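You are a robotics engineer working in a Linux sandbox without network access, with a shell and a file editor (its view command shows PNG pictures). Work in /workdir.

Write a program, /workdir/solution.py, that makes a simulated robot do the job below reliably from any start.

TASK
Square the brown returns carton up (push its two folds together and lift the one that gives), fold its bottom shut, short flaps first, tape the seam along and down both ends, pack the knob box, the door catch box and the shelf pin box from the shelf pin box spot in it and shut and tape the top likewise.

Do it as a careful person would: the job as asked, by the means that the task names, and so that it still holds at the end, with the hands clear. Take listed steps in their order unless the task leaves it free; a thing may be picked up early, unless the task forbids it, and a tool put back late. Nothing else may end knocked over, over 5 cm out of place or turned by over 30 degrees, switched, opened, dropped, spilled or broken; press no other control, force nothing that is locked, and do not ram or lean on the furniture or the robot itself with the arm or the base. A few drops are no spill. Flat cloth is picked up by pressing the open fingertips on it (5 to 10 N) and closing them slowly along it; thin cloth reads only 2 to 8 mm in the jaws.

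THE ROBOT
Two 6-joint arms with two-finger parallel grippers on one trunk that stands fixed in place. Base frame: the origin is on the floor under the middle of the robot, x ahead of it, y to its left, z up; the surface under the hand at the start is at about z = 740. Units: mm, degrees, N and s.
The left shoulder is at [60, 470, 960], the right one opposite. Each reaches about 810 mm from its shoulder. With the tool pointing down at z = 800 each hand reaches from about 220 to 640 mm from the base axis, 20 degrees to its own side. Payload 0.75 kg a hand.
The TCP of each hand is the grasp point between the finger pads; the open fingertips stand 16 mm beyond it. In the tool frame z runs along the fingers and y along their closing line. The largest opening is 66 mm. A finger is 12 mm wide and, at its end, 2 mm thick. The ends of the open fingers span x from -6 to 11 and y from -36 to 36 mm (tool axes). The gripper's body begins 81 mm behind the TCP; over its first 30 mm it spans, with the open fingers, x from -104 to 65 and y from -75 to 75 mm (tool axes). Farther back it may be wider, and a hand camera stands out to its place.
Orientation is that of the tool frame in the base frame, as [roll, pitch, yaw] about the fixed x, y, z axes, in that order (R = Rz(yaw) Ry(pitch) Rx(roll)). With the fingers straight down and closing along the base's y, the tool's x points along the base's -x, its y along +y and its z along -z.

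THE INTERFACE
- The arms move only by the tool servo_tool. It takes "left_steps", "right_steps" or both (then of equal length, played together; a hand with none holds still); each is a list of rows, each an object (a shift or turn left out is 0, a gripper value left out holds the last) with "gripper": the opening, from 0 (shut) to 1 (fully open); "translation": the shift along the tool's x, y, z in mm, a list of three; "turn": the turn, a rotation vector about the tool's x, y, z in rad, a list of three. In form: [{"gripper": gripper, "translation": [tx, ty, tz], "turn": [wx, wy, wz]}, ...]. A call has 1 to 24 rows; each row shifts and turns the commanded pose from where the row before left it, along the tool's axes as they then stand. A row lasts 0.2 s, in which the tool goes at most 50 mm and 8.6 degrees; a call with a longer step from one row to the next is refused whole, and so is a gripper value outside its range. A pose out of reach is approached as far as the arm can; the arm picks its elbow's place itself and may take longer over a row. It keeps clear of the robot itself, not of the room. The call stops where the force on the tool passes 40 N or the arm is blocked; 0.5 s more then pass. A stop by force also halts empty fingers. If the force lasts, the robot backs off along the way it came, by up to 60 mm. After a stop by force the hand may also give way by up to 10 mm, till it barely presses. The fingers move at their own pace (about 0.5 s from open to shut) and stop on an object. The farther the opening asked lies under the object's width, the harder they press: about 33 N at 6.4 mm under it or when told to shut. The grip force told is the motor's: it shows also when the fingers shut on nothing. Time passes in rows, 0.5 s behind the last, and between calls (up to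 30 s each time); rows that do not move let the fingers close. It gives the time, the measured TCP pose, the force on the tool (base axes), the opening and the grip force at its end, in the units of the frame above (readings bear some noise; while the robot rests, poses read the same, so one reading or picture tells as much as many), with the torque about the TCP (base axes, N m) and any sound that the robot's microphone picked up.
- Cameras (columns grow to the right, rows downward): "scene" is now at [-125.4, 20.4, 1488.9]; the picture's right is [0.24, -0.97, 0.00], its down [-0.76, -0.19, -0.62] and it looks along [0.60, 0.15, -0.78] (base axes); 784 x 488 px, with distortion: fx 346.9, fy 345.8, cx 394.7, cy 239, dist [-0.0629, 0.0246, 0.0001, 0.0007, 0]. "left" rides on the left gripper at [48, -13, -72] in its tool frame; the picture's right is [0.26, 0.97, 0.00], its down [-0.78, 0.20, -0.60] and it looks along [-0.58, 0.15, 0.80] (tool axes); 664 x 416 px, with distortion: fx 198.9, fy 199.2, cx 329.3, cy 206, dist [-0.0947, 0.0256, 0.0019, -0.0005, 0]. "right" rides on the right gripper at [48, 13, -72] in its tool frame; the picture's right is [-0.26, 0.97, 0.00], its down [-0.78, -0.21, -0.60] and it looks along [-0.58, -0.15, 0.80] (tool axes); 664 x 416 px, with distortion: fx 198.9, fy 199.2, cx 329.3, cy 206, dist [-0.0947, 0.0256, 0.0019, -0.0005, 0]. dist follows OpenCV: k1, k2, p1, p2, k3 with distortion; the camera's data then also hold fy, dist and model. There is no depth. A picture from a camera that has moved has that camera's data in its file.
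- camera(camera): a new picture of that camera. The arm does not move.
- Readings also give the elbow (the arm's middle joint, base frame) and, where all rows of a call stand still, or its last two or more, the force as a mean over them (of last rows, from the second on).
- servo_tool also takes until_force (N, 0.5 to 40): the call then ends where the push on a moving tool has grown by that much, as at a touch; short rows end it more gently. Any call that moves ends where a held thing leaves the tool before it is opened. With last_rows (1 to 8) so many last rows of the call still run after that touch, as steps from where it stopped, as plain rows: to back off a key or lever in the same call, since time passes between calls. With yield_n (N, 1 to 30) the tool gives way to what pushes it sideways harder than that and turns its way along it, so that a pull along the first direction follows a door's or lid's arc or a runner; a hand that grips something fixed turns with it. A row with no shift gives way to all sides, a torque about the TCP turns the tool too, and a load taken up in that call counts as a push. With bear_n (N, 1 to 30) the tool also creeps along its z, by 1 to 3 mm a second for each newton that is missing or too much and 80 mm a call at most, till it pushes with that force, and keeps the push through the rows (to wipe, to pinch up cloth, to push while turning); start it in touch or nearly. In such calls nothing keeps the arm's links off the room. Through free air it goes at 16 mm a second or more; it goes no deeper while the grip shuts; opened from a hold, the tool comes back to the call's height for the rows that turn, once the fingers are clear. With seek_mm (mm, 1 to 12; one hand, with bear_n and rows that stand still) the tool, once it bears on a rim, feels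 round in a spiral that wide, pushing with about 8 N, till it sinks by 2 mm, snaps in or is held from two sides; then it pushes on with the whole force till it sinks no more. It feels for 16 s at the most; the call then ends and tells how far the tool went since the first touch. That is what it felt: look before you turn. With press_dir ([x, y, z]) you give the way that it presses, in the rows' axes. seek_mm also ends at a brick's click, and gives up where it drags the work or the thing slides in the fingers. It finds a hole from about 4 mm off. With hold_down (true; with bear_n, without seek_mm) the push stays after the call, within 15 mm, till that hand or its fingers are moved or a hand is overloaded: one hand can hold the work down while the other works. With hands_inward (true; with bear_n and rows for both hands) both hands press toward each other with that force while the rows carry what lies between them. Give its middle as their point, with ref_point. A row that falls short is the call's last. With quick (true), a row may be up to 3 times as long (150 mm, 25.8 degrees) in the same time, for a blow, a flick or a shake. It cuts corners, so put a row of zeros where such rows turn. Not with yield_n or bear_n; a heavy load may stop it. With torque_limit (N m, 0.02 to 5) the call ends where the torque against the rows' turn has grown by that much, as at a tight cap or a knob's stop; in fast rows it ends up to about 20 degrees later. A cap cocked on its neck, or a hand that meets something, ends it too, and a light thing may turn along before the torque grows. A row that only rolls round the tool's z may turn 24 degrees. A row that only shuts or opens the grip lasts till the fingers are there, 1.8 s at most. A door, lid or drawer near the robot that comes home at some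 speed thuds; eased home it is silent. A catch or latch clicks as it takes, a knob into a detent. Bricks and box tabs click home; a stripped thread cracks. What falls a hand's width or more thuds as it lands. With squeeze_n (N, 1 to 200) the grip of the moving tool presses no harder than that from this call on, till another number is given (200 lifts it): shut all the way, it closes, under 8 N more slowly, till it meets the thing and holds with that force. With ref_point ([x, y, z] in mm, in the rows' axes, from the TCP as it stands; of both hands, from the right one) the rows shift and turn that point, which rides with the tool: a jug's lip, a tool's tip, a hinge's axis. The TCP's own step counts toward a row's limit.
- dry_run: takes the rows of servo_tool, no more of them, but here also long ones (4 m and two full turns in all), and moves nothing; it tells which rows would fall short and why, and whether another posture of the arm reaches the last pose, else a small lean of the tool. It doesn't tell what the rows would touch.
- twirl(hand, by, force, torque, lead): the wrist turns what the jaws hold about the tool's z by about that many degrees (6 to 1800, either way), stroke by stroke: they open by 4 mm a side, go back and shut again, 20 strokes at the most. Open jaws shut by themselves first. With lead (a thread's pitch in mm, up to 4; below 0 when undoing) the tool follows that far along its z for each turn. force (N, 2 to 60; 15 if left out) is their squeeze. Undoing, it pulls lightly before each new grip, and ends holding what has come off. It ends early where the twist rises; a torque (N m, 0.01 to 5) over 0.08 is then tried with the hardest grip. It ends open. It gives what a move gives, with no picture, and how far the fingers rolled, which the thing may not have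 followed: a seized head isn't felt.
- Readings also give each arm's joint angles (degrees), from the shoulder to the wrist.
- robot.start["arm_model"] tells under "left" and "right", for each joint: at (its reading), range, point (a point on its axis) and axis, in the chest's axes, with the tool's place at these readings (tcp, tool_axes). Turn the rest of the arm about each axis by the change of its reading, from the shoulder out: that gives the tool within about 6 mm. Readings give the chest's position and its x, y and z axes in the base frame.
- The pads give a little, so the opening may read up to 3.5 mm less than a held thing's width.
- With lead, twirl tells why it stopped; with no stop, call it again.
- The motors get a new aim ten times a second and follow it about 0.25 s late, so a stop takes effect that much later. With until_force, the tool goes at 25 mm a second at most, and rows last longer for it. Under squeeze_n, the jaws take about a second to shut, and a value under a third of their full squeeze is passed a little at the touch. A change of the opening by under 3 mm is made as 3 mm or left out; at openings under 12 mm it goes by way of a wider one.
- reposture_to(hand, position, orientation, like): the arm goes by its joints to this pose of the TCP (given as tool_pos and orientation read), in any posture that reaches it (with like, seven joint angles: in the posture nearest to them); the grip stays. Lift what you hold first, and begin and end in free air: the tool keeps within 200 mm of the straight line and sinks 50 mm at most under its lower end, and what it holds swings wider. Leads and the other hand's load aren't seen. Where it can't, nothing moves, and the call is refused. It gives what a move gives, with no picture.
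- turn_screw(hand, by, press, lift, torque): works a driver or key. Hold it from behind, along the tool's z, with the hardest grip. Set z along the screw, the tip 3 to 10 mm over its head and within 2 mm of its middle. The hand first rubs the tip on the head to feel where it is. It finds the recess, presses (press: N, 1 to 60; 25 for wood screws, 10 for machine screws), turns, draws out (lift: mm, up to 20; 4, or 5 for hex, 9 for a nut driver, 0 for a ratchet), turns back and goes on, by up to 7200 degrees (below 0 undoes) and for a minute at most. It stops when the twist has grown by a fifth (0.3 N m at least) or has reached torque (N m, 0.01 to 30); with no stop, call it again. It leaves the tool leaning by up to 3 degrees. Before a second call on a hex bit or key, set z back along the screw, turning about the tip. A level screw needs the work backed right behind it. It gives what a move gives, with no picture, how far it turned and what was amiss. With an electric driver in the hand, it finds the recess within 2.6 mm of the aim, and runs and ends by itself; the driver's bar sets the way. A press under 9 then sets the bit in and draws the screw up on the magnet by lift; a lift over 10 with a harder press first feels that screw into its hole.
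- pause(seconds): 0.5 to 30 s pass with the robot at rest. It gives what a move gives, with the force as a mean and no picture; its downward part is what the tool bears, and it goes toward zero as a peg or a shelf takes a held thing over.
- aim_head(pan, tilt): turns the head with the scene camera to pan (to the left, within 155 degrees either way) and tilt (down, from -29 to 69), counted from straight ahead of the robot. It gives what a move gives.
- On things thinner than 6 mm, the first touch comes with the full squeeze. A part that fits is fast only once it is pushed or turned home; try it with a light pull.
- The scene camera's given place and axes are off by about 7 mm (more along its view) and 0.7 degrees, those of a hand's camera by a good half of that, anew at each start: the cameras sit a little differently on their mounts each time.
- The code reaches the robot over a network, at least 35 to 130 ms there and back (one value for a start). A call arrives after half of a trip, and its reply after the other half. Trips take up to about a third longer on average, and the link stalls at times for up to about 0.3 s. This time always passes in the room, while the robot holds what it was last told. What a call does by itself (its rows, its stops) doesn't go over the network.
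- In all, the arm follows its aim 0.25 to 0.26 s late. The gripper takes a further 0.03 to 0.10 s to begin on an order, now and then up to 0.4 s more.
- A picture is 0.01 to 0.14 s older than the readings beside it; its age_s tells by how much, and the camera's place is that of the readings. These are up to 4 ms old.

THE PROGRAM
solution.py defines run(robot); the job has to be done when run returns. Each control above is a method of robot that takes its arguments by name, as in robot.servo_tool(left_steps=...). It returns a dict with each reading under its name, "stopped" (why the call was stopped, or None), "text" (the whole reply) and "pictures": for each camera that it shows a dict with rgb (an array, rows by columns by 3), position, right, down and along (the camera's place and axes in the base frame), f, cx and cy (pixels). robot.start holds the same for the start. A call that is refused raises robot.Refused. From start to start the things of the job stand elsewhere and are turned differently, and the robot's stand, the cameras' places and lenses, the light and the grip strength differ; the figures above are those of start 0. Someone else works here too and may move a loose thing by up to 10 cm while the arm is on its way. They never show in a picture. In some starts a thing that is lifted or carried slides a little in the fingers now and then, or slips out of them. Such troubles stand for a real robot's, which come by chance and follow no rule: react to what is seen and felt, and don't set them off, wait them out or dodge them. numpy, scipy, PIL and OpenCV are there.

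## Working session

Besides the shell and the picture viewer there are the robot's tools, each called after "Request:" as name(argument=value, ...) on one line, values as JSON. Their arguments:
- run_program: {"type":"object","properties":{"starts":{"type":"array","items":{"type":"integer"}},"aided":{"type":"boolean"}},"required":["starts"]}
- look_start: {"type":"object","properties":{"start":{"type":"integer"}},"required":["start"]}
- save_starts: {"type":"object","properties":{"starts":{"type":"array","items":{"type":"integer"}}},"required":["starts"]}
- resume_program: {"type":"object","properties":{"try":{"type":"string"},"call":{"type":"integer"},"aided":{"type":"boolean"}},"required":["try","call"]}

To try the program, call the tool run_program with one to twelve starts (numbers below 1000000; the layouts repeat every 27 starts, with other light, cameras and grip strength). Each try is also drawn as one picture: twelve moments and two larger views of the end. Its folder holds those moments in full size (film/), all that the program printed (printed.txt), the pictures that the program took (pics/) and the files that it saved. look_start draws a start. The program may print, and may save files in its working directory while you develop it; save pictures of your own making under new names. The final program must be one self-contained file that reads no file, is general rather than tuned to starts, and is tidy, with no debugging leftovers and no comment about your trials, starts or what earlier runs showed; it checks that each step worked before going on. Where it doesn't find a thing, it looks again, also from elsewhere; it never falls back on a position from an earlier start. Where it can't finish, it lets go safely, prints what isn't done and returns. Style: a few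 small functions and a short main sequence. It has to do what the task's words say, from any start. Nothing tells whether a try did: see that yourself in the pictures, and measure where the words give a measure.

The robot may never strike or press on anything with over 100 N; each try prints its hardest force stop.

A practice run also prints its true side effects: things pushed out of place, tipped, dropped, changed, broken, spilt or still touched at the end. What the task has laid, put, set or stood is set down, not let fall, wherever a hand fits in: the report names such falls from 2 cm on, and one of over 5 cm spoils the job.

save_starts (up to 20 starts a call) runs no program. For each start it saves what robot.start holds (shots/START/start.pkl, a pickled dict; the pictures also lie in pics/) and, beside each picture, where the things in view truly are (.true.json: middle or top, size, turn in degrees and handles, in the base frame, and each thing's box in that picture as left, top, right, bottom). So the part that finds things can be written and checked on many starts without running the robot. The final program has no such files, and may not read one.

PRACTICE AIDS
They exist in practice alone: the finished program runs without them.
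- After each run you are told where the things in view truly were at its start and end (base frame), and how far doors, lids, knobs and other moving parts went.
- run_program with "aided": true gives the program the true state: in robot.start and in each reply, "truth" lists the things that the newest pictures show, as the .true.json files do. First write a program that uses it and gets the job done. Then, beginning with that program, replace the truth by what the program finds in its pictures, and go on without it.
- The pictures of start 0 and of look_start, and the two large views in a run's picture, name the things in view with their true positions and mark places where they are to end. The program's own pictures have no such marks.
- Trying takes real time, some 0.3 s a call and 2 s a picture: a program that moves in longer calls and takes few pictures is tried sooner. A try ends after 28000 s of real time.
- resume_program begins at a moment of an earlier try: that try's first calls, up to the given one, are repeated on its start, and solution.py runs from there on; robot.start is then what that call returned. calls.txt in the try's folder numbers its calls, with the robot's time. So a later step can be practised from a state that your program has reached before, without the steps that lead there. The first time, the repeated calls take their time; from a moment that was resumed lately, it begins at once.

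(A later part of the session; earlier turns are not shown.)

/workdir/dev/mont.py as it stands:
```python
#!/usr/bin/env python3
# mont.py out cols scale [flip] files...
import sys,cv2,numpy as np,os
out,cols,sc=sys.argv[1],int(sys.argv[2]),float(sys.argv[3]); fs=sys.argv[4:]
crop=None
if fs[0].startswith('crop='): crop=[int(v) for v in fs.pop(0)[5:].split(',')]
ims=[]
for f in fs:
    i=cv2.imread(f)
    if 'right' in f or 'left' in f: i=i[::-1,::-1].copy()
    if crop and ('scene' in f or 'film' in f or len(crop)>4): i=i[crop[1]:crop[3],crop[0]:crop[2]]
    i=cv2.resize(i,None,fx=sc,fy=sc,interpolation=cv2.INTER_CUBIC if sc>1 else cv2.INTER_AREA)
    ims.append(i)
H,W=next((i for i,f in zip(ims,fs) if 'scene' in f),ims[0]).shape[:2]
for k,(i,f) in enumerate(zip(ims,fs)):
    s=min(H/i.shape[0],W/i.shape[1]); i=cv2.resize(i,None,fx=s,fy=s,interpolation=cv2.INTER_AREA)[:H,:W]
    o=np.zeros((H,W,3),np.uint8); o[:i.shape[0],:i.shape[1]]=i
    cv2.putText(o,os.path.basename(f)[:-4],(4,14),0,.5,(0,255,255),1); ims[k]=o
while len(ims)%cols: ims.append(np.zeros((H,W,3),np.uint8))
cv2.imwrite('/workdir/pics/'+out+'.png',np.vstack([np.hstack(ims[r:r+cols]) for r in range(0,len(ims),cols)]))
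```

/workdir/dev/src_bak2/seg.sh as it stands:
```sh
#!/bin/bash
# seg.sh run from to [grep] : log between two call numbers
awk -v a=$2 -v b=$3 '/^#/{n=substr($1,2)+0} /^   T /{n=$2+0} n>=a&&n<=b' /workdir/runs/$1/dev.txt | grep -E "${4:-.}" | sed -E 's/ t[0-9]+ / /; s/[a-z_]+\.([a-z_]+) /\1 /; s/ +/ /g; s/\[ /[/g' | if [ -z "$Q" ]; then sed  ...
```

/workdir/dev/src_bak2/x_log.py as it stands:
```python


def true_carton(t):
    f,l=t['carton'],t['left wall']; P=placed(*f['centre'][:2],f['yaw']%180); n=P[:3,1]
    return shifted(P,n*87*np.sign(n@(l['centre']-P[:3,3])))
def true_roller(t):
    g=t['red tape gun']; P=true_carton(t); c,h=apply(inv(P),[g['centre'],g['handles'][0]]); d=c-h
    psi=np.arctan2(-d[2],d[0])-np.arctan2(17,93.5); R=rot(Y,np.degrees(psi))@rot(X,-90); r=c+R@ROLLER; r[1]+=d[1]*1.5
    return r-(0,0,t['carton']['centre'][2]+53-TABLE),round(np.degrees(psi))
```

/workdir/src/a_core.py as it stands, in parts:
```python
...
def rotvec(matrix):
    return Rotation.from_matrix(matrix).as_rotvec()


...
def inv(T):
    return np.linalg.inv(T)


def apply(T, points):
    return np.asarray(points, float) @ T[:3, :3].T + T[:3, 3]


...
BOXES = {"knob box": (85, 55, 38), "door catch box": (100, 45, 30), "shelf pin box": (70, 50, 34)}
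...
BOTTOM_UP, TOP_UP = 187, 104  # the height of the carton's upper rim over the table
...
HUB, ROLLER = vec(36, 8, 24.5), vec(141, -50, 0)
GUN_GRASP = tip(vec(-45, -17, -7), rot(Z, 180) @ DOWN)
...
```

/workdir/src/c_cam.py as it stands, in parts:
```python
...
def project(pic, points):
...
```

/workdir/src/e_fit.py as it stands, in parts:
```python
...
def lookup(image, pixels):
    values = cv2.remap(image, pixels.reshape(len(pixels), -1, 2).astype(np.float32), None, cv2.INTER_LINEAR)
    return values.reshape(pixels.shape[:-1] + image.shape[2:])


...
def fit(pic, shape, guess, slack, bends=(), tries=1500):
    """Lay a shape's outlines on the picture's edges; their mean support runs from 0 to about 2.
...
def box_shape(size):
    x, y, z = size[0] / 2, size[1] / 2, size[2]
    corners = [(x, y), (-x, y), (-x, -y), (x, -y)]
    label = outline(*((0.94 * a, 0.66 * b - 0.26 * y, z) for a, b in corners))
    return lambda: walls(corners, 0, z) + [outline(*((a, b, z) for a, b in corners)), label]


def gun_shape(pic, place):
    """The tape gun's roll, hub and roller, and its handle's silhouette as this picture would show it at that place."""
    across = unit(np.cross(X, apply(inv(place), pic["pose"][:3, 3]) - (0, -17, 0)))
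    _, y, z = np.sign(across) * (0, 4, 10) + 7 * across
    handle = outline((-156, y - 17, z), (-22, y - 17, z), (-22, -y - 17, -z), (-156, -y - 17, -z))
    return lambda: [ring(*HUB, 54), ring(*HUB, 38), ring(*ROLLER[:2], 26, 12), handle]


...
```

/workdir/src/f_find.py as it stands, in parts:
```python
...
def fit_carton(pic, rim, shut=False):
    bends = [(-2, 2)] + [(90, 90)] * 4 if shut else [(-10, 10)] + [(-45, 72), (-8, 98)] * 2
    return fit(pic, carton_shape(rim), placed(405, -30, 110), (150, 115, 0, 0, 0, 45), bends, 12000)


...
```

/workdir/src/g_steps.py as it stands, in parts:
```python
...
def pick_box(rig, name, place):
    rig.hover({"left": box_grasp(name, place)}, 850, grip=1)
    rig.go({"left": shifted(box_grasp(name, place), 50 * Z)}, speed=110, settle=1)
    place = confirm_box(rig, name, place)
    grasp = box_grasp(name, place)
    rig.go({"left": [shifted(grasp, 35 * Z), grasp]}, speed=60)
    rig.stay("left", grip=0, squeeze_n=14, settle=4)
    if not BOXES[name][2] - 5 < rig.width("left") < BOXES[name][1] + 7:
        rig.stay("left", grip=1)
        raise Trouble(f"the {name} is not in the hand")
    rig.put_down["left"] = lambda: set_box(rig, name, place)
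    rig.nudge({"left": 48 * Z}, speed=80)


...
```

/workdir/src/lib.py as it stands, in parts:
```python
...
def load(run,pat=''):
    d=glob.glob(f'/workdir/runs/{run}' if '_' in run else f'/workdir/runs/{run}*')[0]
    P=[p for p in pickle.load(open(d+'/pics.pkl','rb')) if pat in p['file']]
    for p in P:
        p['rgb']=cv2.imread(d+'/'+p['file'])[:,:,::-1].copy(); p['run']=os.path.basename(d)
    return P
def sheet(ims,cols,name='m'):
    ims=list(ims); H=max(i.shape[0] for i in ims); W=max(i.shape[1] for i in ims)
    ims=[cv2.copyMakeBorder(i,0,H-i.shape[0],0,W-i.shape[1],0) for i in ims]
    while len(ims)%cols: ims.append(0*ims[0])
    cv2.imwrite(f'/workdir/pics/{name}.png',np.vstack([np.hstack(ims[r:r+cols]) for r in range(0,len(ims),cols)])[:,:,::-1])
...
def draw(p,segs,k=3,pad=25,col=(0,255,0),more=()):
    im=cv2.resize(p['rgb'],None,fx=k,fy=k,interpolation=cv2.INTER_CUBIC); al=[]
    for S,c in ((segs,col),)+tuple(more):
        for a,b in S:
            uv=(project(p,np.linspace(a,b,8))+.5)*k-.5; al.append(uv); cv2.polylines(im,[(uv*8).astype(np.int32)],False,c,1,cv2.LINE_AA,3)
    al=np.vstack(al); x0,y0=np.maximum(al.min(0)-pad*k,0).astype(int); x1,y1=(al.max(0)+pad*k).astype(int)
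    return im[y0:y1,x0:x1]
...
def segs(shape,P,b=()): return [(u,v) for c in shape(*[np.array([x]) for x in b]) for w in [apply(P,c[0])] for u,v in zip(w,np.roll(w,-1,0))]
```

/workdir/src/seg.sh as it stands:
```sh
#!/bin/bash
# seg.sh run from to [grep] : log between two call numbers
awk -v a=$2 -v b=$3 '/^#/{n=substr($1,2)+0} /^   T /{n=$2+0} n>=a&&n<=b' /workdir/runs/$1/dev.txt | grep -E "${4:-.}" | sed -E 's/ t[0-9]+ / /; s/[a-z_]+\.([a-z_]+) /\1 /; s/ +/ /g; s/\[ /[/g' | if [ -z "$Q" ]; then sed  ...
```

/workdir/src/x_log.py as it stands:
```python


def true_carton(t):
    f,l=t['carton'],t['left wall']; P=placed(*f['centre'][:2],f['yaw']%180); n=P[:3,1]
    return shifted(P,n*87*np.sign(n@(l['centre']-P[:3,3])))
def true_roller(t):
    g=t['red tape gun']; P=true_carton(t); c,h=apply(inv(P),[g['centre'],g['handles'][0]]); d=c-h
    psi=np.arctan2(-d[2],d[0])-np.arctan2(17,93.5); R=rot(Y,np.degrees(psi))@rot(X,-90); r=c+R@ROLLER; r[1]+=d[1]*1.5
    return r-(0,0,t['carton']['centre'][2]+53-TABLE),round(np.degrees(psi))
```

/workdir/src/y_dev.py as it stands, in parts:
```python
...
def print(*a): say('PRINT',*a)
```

```bash
cd /workdir/runs/054_start0; ls | grep tape2 | tr '\n' ' '; cat printed.txt | head; ls film
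```

```text
ck_tape2.pkl p401_tape2_scene.png p402_tape2_scene.png p404_tape2_scene.png p409_tape2_right.png p417_tape2_scene.png p419_tape2_right.png p421_tape2_scene.png p423_tape2_scene.png p425_tape2_scene.png p427_tape2_scene.png p429_tape2_scene.png p431_tape2_scene.png p433_tape2_scene.png p435_tape2_scene.png p437_tape2_scene.png p439_tape2_scene.png p441_tape2_scene.png p443_tape2_scene.png p449_tape2_scene.png p452_tape2_scene.png p454_tape2_scene.png p456_tape2_scene.png p458_tape2_scene.png p460_tape2_scene.png p462_tape2_scene.png p464_tape2_scene.png p466_tape2_scene.png p480_tape2_scene.png p481_tape2_scene.png p483_tape2_right.png 00_0s.png
01_456s.png
02_597s.png
03_714s.png
04_889s.png
05_998s.png
06_1050s.png
07_1064s.png
08_1090s.png
09_1095s.png
10_1137s.png
11_1152s.png
```

```bash
cd /workdir/runs/054_start0; python3 /workdir/dev/mont.py m 4 2.5 crop=300,170,480,350 p449* p452* p454* p456* p458* p460* p462* p464* p466* p480*
```

```text
(no output)
```

View /workdir/pics/m.png

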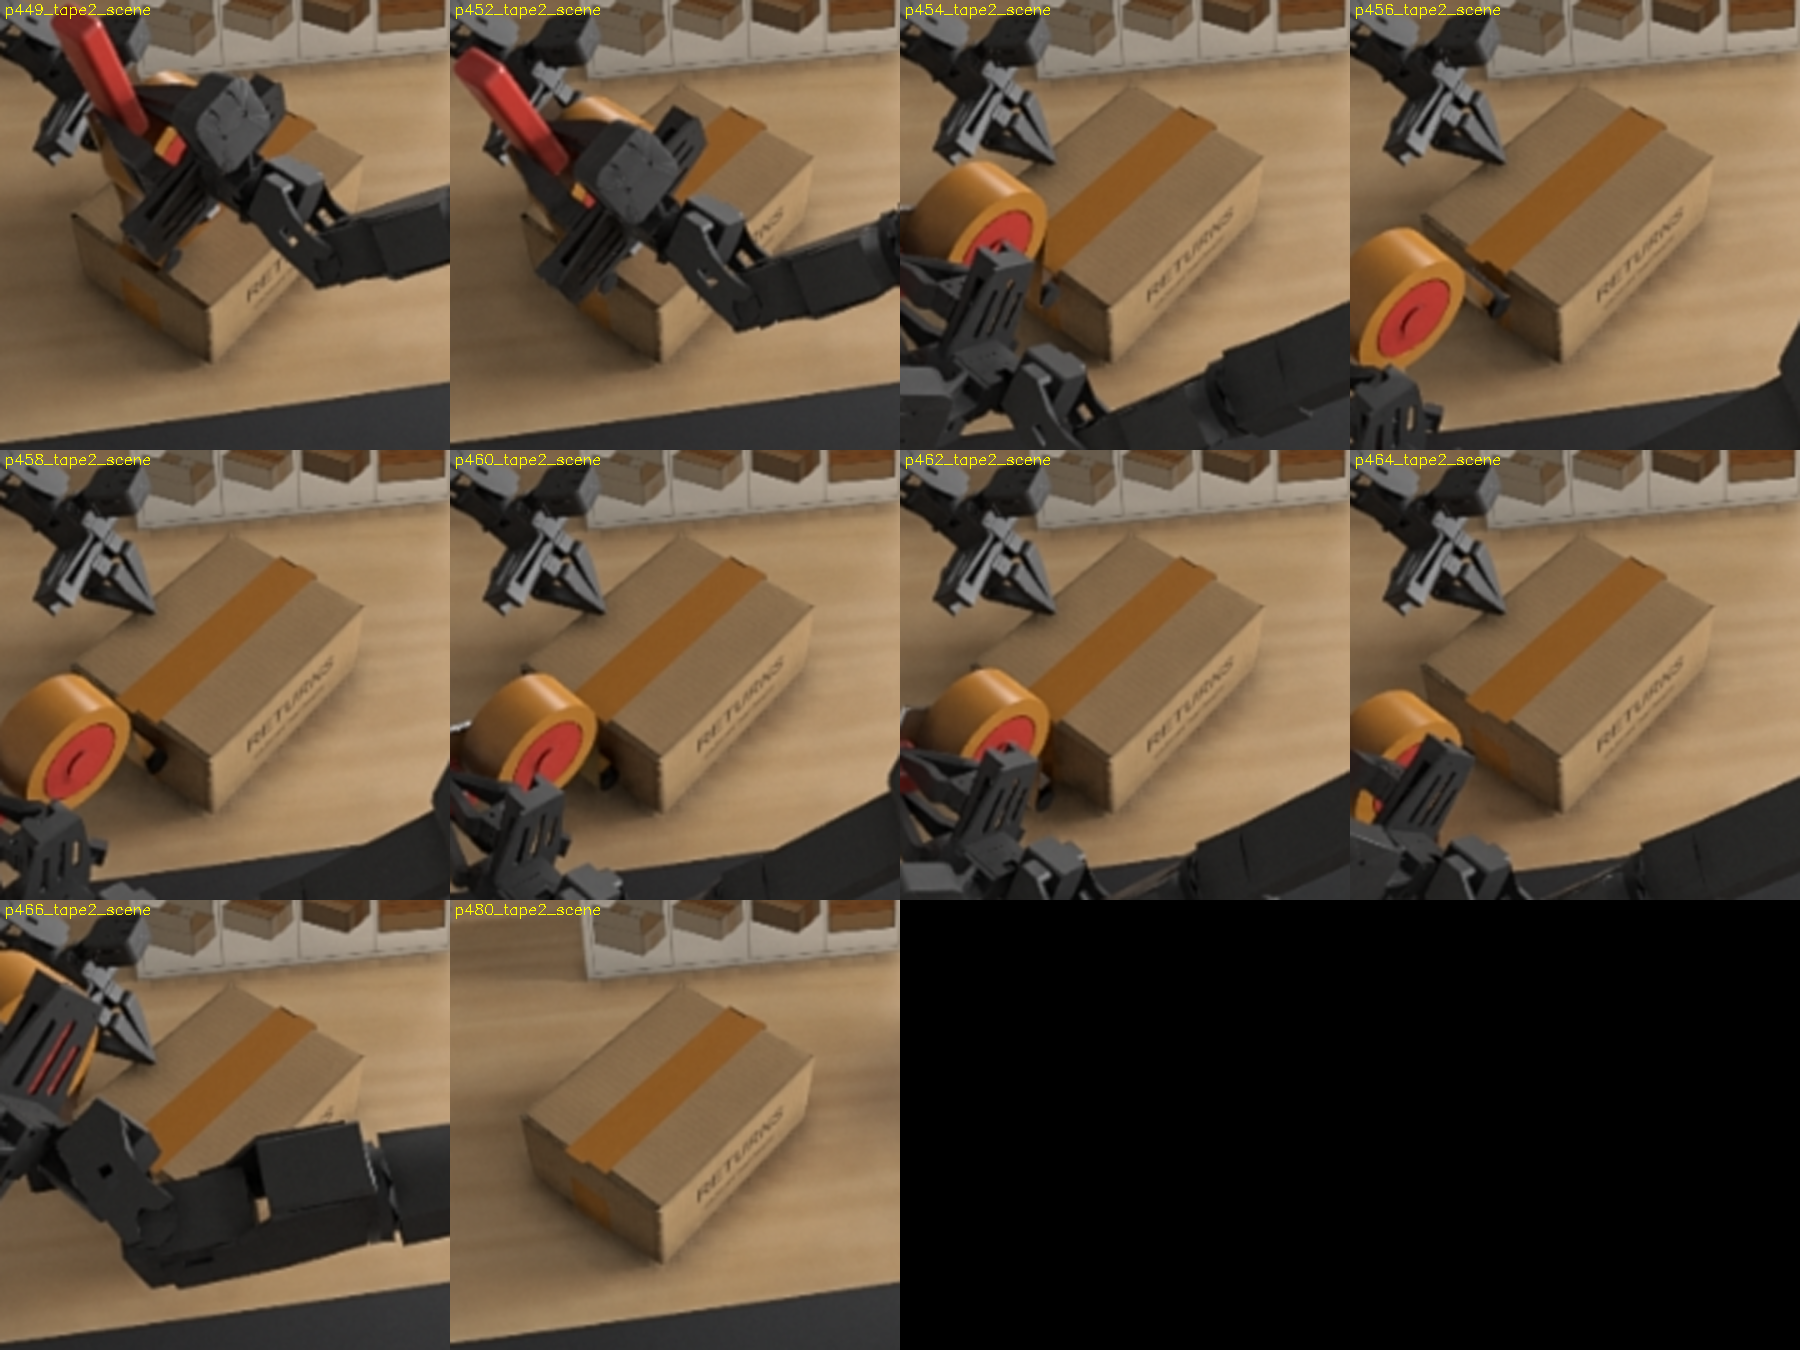

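```bash
cd /workdir/src; ./seg.sh 054_start0 417 468 ' T ' | cut -c1-60; cat > t1.py <<'E'
from lib import *
import re
for run in sorted(sum((glob.glob(f'/workdir/runs/{a}*') for a in ('048','049','05')),[])):
    if not os.path.exists(run+'/pics.pkl'): continue
    P=[p for p in load(os.path.basename(run),'_right') if 'gun_in_hand' in p['why']]
    for p,txt in zip(P,open(run+'/dev.txt').read().split('.gun_in_hand ')[1:]):
        r=np.array([m.split() for m in re.findall(r'roller \[(.*)\]',txt)],float)
        if len(r)<13: continue
        place=p['fits'][0][0]; out=[]
        for tries in (1500,6000):
            f=fit(p,gun_shape(p,place),place,(25,3,15,3,15,2),tries=tries); D=inv(place)@f.place
            out.append('grasp z %5.1f roller %s s%.0f q%.2f'%((apply(D,GUN_GRASP[:3,3])-GUN_GRASP[:3,3])[2],(apply(D,ROLLER)-ROLLER).round(),f.score,f.support))
        print(run[14:],*out,'| true lat %.0f top %.0f'%(r[:2,1].mean(),r[6:13,1].mean()),'along %.0f'%(r[9,0]+95),'far h %.0f'%(r[1,2]+44))
E
./py t1.py
```

```text
 T 417 red[603,-506,1274]83/105 kno[444,-55,766]-49/0 doo[38
 T 421 red[604,-301,934]132/90
 T 423 red[612,-308,823]132/90
 T 425 red[600,-296,821]132/90
 T 427 red[602,-294,833]133/90
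 T 429 red[612,-311,849]132/90
 T 431 red[591,-284,958]132/90
 T 433 red[505,-186,1014]-46/90
 T 435 red[504,-185,1005]-49/90
 T 437 red[504,-187,1012]-57/88
 T 439 red[493,-176,1011]-54/89
 T 441 red[493,-175,1005]-54/89
 T 443 red[476,-158,1005]-54/89
 T 449 red[351,-14,1006]-51/89 kno[444,-54,766]-49/0 she[433
 T 452 red[323,10,994]-55/88
 T 454 red[261,79,977]-51/88
 T 456 red[231,114,918]-50/89
 T 458 red[244,102,908]-51/89 she[433,-64,802]39/0
 T 460 red[259,88,897]-53/89
 T 462 red[259,82,912]-53/88
 T 464 red[235,108,938]-56/87
 T 466 red[246,98,1126]-54/88
049_start12 grasp z   8.3 roller [1. 5. 5.] s1290 q1.56 grasp z   6.9 roller [2. 5. 6.] s1549 q1.77 | true lat -13 top -11 along -16 far h -4
050_start19 grasp z  -3.5 roller [  0.   5. -18.] s1560 q1.87 grasp z  -3.0 roller [ -0.   5. -19.] s1541 q1.75 | true lat -15 top -12 along -10 far h -3
050_start19 grasp z  -4.1 roller [  1.   3. -12.] s1508 q1.83 grasp z  -5.7 roller [ 1.  3. -8.] s1465 q1.80 | true lat -14 top -8 along -9 far h 2
050_start2 grasp z  -2.2 roller [2. 4. 4.] s1487 q1.70 grasp z  -2.8 roller [ 2.  3. 10.] s1349 q1.59 | true lat 3 top 3 along -5 far h -2
054_start0 grasp z   3.3 roller [ 3.  0. 12.] s1105 q1.50 grasp z   7.4 roller [ 3.  5. -3.] s1060 q1.46 | true lat 7 top 6 along -16 far h -9
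054_start0 grasp z   5.0 roller [5. 3. 9.] s1173 q1.59 grasp z   6.9 roller [ 5. -2.  8.] s1115 q1.51 | true lat 3 top 3 along -9 far h -8
054_start15 grasp z  -5.9 roller [ -1.   3. -25.] s1544 q1.71 grasp z  -5.9 roller [ -1.   4. -27.] s1515 q1.69 | true lat -29 top -25 along -9 far h -4
054_start26 grasp z   5.2 roller [3. 1. 7.] s1384 q1.63 grasp z   3.7 roller [6. 6. 4.] s1618 q1.83 | true lat 1 top 2 along -7 far h -3
054_start26 grasp z   2.2 roller [2. 2. 8.] s1847 q1.97 grasp z   3.3 roller [3. 5. 5.] s1854 q1.98 | true lat 3 top 4 along -3 far h -1
054_start5 grasp z   3.1 roller [ 3.  2. -4.] s1351 q1.61 grasp z   0.9 roller [5. 3. 6.] s1488 q1.72 | true lat 3 top 3 along -6 far h -4
054_start5 grasp z  -2.7 roller [ 3.  5. -7.] s1200 q1.46 grasp z   2.0 roller [4. 1. 3.] s1504 q1.73 | true lat 2 top 3 along -9 far h -3
054_start7 grasp z  -0.7 roller [2. 4. 6.] s1379 q1.60 grasp z   3.5 roller [ 1.  6. -7.] s1601 q1.68 | true lat -5 top -4 along -10 far h 0
054_start7 grasp z   2.6 roller [-0.  1.  1.] s1772 q1.89 grasp z   1.8 roller [ 0.  2. -0.] s1729 q1.86 | true lat 0 top -0 along -3 far h -1
```

```bash
cd /workdir/src; cat > t1.py <<'E'
from lib import *
import re
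ims=[]
for run in sorted(sum((glob.glob(f'/workdir/runs/{a}*') for a in ('048','049','05')),[])):
    if not os.path.exists(run+'/pics.pkl'): continue
    P=[p for p in load(os.path.basename(run),'_right') if 'gun_in_hand' in p['why']]
    for p,txt in zip(P,open(run+'/dev.txt').read().split('.gun_in_hand ')[1:]):
        r=np.array([m.split() for m in re.findall(r'roller \[(.*)\]',txt)],float)
        if len(r)<13: continue
        place=p['fits'][0][0]; out=[]; g=place; t=time.time()
        for slack,tries in (((25,3,15,3,15,2),1500),((5,5,5,3,5,2),3000),((3,3,3,2,3,1),3000),((1.5,1.5,1.5,1,1.5,1),3000)):
            f=fit(p,gun_shape(p,g),g,slack,tries=tries); D=inv(place)@f.place; g=f.place
            out.append('%4.0f s%.0f'%((apply(D,ROLLER)-ROLLER)[2],f.score))
        print(run[14:],*out,'grasp z %.0f'%(apply(D,GUN_GRASP[:3,3])-GUN_GRASP[:3,3])[2],(apply(D,ROLLER)-ROLLER).round(),np.degrees(rotvec(D[:3,:3])).round(1),'| true lat %.0f top %.0f'%(r[:2,1].mean(),r[6:13,1].mean()),'along %.0f'%(r[9,0]+95),'far h %.0f'%(r[1,2]+44),'%.0fs'%(time.time()-t))
        ims.append(draw(p,segs(f.shape,f.place),1,300))
sheet([ims[i] for i in (0,1,4,6)],2)
E
./py t1.py
```

```text
049_start12    5 s1290    8 s1468    6 s1455    8 s1497 grasp z 6 [5. 9. 8.] [-0.7 -0.3  3.2] | true lat -13 top -11 along -16 far h -4 2s
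050_start19  -18 s1560  -21 s1523  -20 s1599  -18 s1687 grasp z -3 [  1.   8. -18.] [-0.9  4.6  2.6] | true lat -15 top -12 along -10 far h -3 2s
050_start19  -12 s1508  -10 s1616   -9 s1560  -10 s1633 grasp z -5 [  1.   3. -10.] [-0.5  1.4  0.3] | true lat -14 top -8 along -9 far h 2 2s
050_start2    4 s1487    3 s1450    4 s1538    4 s1622 grasp z -1 [2. 4. 4.] [-0.  -1.7  0.9] | true lat 3 top 3 along -5 far h -2 2s
054_start0   12 s1105    2 s1461    9 s1516    7 s1518 grasp z 3 [ 0. -3.  7.] [-0.1 -1.1 -2.7] | true lat 7 top 6 along -16 far h -9 2s
054_start0    9 s1173    7 s1270    7 s1227    6 s1422 grasp z 7 [5. 5. 6.] [-1.1  0.4  2. ] | true lat 3 top 3 along -9 far h -8 2s
054_start15  -25 s1544  -28 s1713  -29 s1745  -31 s1786 grasp z -4 [ -0.   8. -31.] [0.1 8.4 2.9] | true lat -29 top -25 along -9 far h -4 2s
054_start26    7 s1384    9 s1530    1 s1449    4 s1671 grasp z 4 [3. 2. 4.] [-0.8  0.2 -0.2] | true lat 1 top 2 along -7 far h -3 2s
054_start26    8 s1847    7 s1832    1 s1802    4 s1954 grasp z 3 [2. 3. 4.] [-0.7 -0.2  0.4] | true lat 3 top 4 along -3 far h -1 2s
054_start5   -4 s1351    1 s1535   -0 s1623    1 s1649 grasp z 3 [4. 2. 1.] [-0.8  0.7  0.5] | true lat 3 top 3 along -6 far h -4 2s
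054_start5   -7 s1200   -3 s1748   -2 s1738    2 s1858 grasp z 1 [3. 1. 2.] [-0.8 -0.   0. ] | true lat 2 top 3 along -9 far h -3 2s
054_start7    6 s1379   -6 s1644   -4 s1653   -4 s1642 grasp z 2 [ 1.  4. -4.] [-0.1  1.9  0.7] | true lat -5 top -4 along -10 far h 0 2s
054_start7    1 s1772   -3 s1780   -1 s1895    2 s1901 grasp z 2 [0. 2. 2.] [-0.9 -0.1  0.3] | true lat 0 top -0 along -3 far h -1 2s
```

View /workdir/pics/m.png

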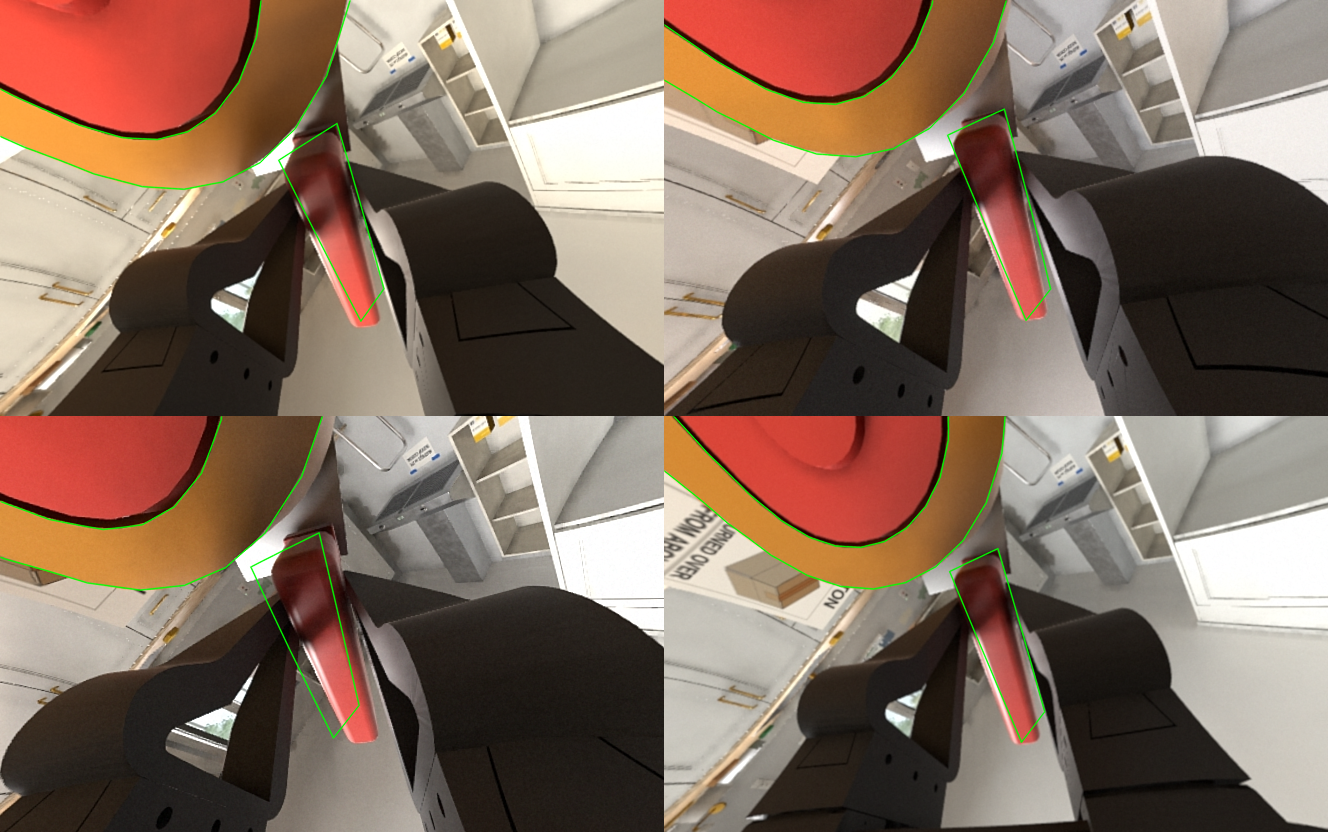

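```bash
cd /workdir/src; cat > t1.py <<'E'
from lib import *
exec(open('x_log.py').read())
rows=[]
def unroll(p,P,a,z):
    v=np.arange(-45,46,.5); pts=np.stack(np.broadcast_arrays(a[None,:],v[:,None],z[None,:]),-1)
    return lookup(p['rgb'],project(p,apply(P,pts)))
for run in ('054_start0','054_start7','054_start26'):
    A=load(run,'_scene'); T={}
    for step in ('tape1','tape2'):
        B=[p for p in A if p['step']==step]; P=[p for p in B if 'fits' in p][-1]['fits'][-1][4][0]; rim=BOTTOM_UP if step=='tape1' else TOP_UP
        R=[p for p in B if 'roll' in p['why']]
        for p in B[:4]: T.update(p['truth'])
        for p in (R[7],R[10],R[11],R[12]):
            T.update(p['truth']); a=np.arange(-135,136,.625); im=unroll(p,P,a,0*a+rim+2).copy(); r=true_roller(T)[0][0]
            for k in range(-120,121,20): im[:10,int((k+135)*1.6)]=(0,255,0)
            im[:40,int(np.clip((r+135)*1.6,0,430))]=(255,0,255); rows.append(cv2.copyMakeBorder(im,0,4,0,4,0))
sheet(rows,4)
E
./py t1.py
```

```text
(no output)
```

View /workdir/pics/m.png

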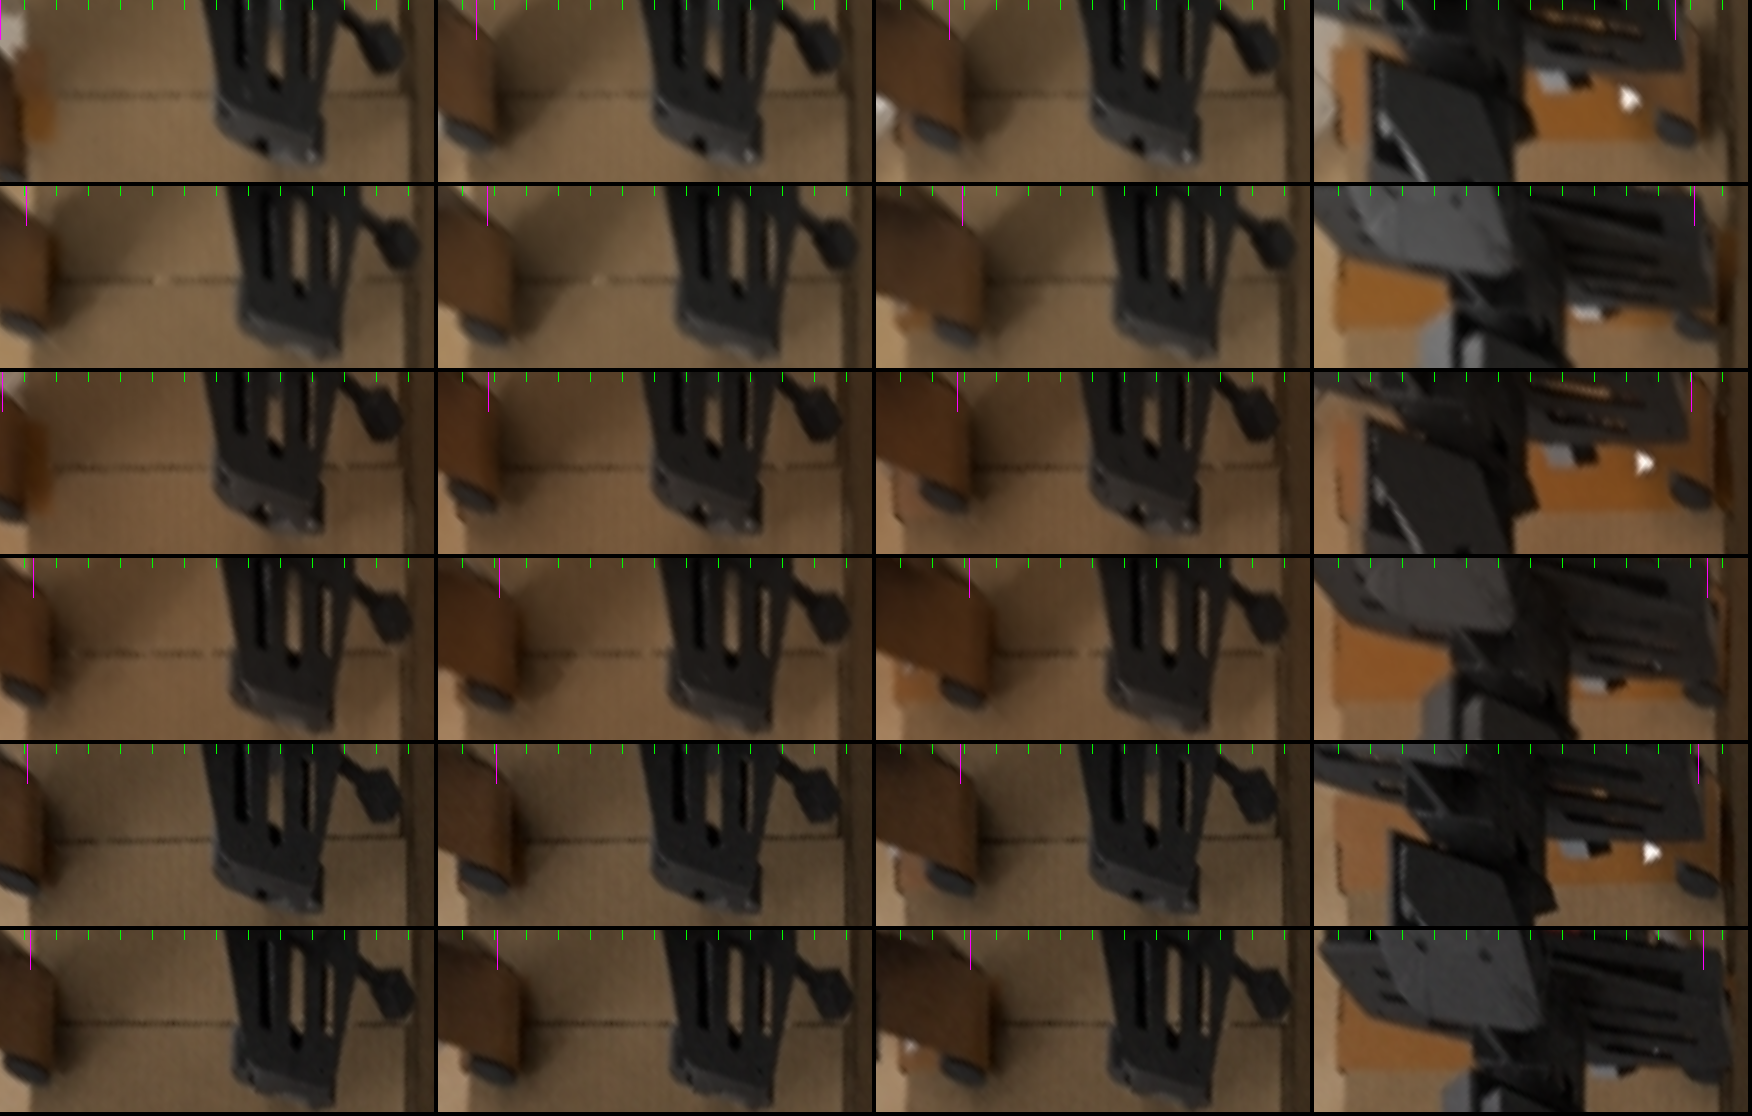

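```bash
cd /workdir/src; cat ed.py; cat > t1.py <<'E'
from lib import *
for run in sorted(glob.glob('/workdir/runs/05[04]*')):
    if not os.path.exists(run+'/pics.pkl'): continue
    A=load(os.path.basename(run),'_scene')
    for step in ('tape1','tape2'):
        B=[p for p in A if p['step']==step and 'fits' in p]; rim=BOTTOM_UP if step=='tape1' else TOP_UP
        if len(B)<3: continue
        print(run[14:],step,[['%.0f/%.2f'%fit_carton(p,rim,s)[3:] for s in (False,True)] for p in (B[0],B[-1])],flush=True)
E
time ./py t1.py
```

```text
def sub(f,*pairs):
    s=open('/workdir/src/'+f).read()
    for a,b in zip(pairs[::2],pairs[1::2]):
        assert s.count(a)==1,(s.count(a),a)
        s=s.replace(a,b)
    open('/workdir/src/'+f,'w').write(s)
def put(f,new):
    """replace top-level defs (or add them before the marker '#@')"""
    import re
    s=open('/workdir/src/'+f).read()
    for d in re.split(r'\n\n\n(?=def |class )',new.strip('\n')):
        name=re.match(r'(def|class) (\w+)',d).group(0)
        m=re.search(r'^'+name+r'\b.*?(?=\n\n\n|\n*\Z)',s,re.S|re.M)
        if m: s=s[:m.start()]+d+s[m.end():]; at=m.start()+len(d)
        else:
            at=locals().get('at',len(s.rstrip('\n'))); s=s[:at]+'\n\n\n'+d+s[at:]; at+=3+len(d)
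    open('/workdir/src/'+f,'w').write(s)
def cut(f,*names):
    import re
    s=open('/workdir/src/'+f).read()
    for n in names:
        s,k=re.subn(r'\n\n\ndef '+n+r'\b.*?(?=\n\n\n|\n*\Z)','',s,1,re.S); assert k,n
    open('/workdir/src/'+f,'w').write(s)
050_start19 tape1 [['894/1.33', '306/0.88'], ['794/1.18', '560/1.15']]
050_start19 tape2 [['861/1.39', '250/0.86'], ['744/1.22', '420/1.07']]
050_start2 tape1 [['642/1.33', '228/0.89'], ['620/1.29', '470/1.27']]
050_start2 tape2 [['609/1.37', '243/0.98'], ['626/1.39', '216/0.93']]
054_start0 tape1 [['736/1.40', '253/0.92'], ['764/1.37', '602/1.41']]
054_start0 tape2 [['828/1.59', '381/1.17'], ['808/1.52', '589/1.52']]
054_start15 tape1 [['940/1.53', '324/0.97'], ['931/1.52', '381/1.04']]
054_start26 tape1 [['892/1.34', '224/0.79'], ['833/1.25', '623/1.22']]
054_start26 tape2 [['891/1.41', '277/0.90'], ['850/1.38', '581/1.28']]
054_start5 tape1 [['958/1.52', '362/1.00'], ['875/1.41', '716/1.45']]
054_start5 tape2 [['891/1.54', '345/1.05'], ['877/1.53', '637/1.47']]
054_start7 tape1 [['716/1.34', '166/0.78'], ['712/1.27', '507/1.25']]
054_start7 tape2 [['713/1.41', '226/0.91'], ['768/1.44', '507/1.35']]
real	4m59.967s
user	4m44.581s
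sys	0m11.422s
```

```bash
cd /workdir/src; cat > z1.py <<'E'
from lib import *
for run in sorted(glob.glob('/workdir/runs/05[0-4]*')):
    if not os.path.exists(run+'/pics.pkl'): continue
    out=[]
    for p in load(os.path.basename(run),'_left'):
        if 'confirm_box' not in p['why']: continue
        g=p['fits'][0][0]
        name=max(BOXES,key=lambda n:fit(p,box_shape(BOXES[n]),g,(12,12,0,0,0,8)).score==p['fits'][0][4][2])
        f=fit(p,box_shape(BOXES[name]),g,(45,14,0,0,0,12),tries=3000); t=p['truth'].get(name)
        d=apply(inv(g),t.get('top',t.get('centre')))[:2].round().astype(int) if t else None
        e=apply(inv(f.place),t.get('top',t.get('centre')))[:2].round().astype(int) if t else None
        out.append(f"{name[0]} {f.support:.2f} d{d} e{e}".replace('  ',' ') if f.support<1.15 or d is None or abs(d).max()>10 or abs(e).max()>9 else f'{f.support:.1f}')
    print(run[14:],*out,sep=' | ',flush=True)
E
time ./py z1.py
```

```text
050_start0 | 2.0 | 1.6 | 1.9 | 2.0
050_start19 | 1.3 | 1.3 | 1.3 | 1.4 | k 1.40 d[ -8 -10] e[ -9 -11] | d 1.47 d[ -4 -10] e[ -6 -10] | s 1.56 d[ -6 -10] e[ -8 -10]
050_start2 | 1.3 | d 0.96 d[9 2] e[ 8 -8] | s 1.08 d[ 9 -13] e[ 7 -11] | s 1.04 d[-9 -1] e[-7 -2] | s 1.09 d[-8 -3] e[-7 -3] | k 1.08 d[-9 0] e[-6 -2] | k 1.08 d[-10  0] e[-7 -2] | d 1.12 d[-8 -2] e[-3 -3] | s 1.13 d[-9 -1] e[-7 -3]
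050_start26 | 1.5 | d 1.10 d[4 1] e[-35  4] | d 1.06 d[4 1] e[5 2]
051_start2
052_start2
053_start19
054_start0 | 2.0 | 1.7 | 1.8 | 2.0 | 1.9 | 1.4 | 1.9
054_start15 | 1.8 | 1.6 | 1.3 | 2.0 | 1.8
054_start2 | 1.2 | d 0.63 d[ 47 -13] e[ 8 -3] | d 1.04 d[ 9 -12] e[ 7 -1] | d 1.02 d[ 9 -12] e[ 7 -1]
054_start26 | 1.3 | 1.3 | 1.4 | 1.5 | 1.2 | 1.4 | 1.4 | s 0.81 d[-10 -75] e[ 23 -64] | 1.4
054_start5 | k 0.83 d[-39 53] e[ 1 51] | 1.4 | 1.3 | 1.4 | 1.5 | 1.4 | 1.3 | 1.5
054_start7 | k 0.73 d[-19 -72] e[ 29 -63] | 1.5 | 1.4 | 1.3 | 1.4 | 1.4 | 1.3 | 1.3 | 1.4
real	4m42.471s
user	3m55.740s
sys	0m36.528s
```

```bash
cd /workdir/runs; for r in 054_start2 054_start26 050_start26 050_start2 054_start5 054_start7; do echo "-- $r"; grep -B2 -E 'TROUBLE.*box has been' $r/dev.txt | grep fit | sed -E 's/ +/ /g; s/fit confirm_box.confirm//' | paste - -; done; cd /workdir/src; cat > z1.py <<'E'
from lib import *
ims=[]
for run,n in (('054_start2',52),('054_start2',69),('054_start26',314),('054_start26',350)):
    p=[p for p in load(run,'_left') if p['n']==n][0]; name='door catch box' if n!=350 else 'shelf pin box'; s=box_shape(BOXES[name])
    ims.append(draw(p,segs(s,p['fits'][0][4][0]),2,40,more=((segs(s,p['fits'][1][4][0]),(255,0,255)),)))
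sheet(ims,2)
E
./py z1.py
```

```text
-- 054_start2
  [431 160 740] -97.9 [] d8/6 s-148 q0.38	  [425 111 740] -91.3 [] d54/1 s317 q1.11
  [415 78 740] 89.5 [] d11/1 s396 q1.03	  [498 135 740] 78.8 [] d110/11 s666 q0.97
  [415 78 740] 89.5 [] d11/1 s409 q1.03	  [498 132 740] 78.6 [] d109/10 s655 q0.95
-- 054_start26
  [371 353 740] 90.1 [] d2/1 s753 q1.39	  [265 358 740] 89.0 [] d105/2 s1027 q1.27
  [446 369 740] -85.5 [] d16/5 s-223 q0.32	  [391 371 740] -85.2 [] d68/6 s587 q1.15
-- 050_start26
  [532 342 740] 150.6 [] d3/1 s116 q0.68	  [497 362 740] 151.8 [] d39/0 s389 q1.07
-- 050_start2
  [547 355 740] -89.8 [] d3/1 s484 q1.08	  [461 351 740] -90.2 [] d84/0 s723 q1.07
-- 054_start5
  [334 201 740] -42.7 [] d17/2 s-250 q0.28	  [357 270 740] -44.0 [] d67/4 s1109 q1.53
-- 054_start7
  [330 199 740] -15.7 [] d15/4 s-156 q0.39	  [309 140 740] -14.7 [] d74/3 s815 q1.42
```

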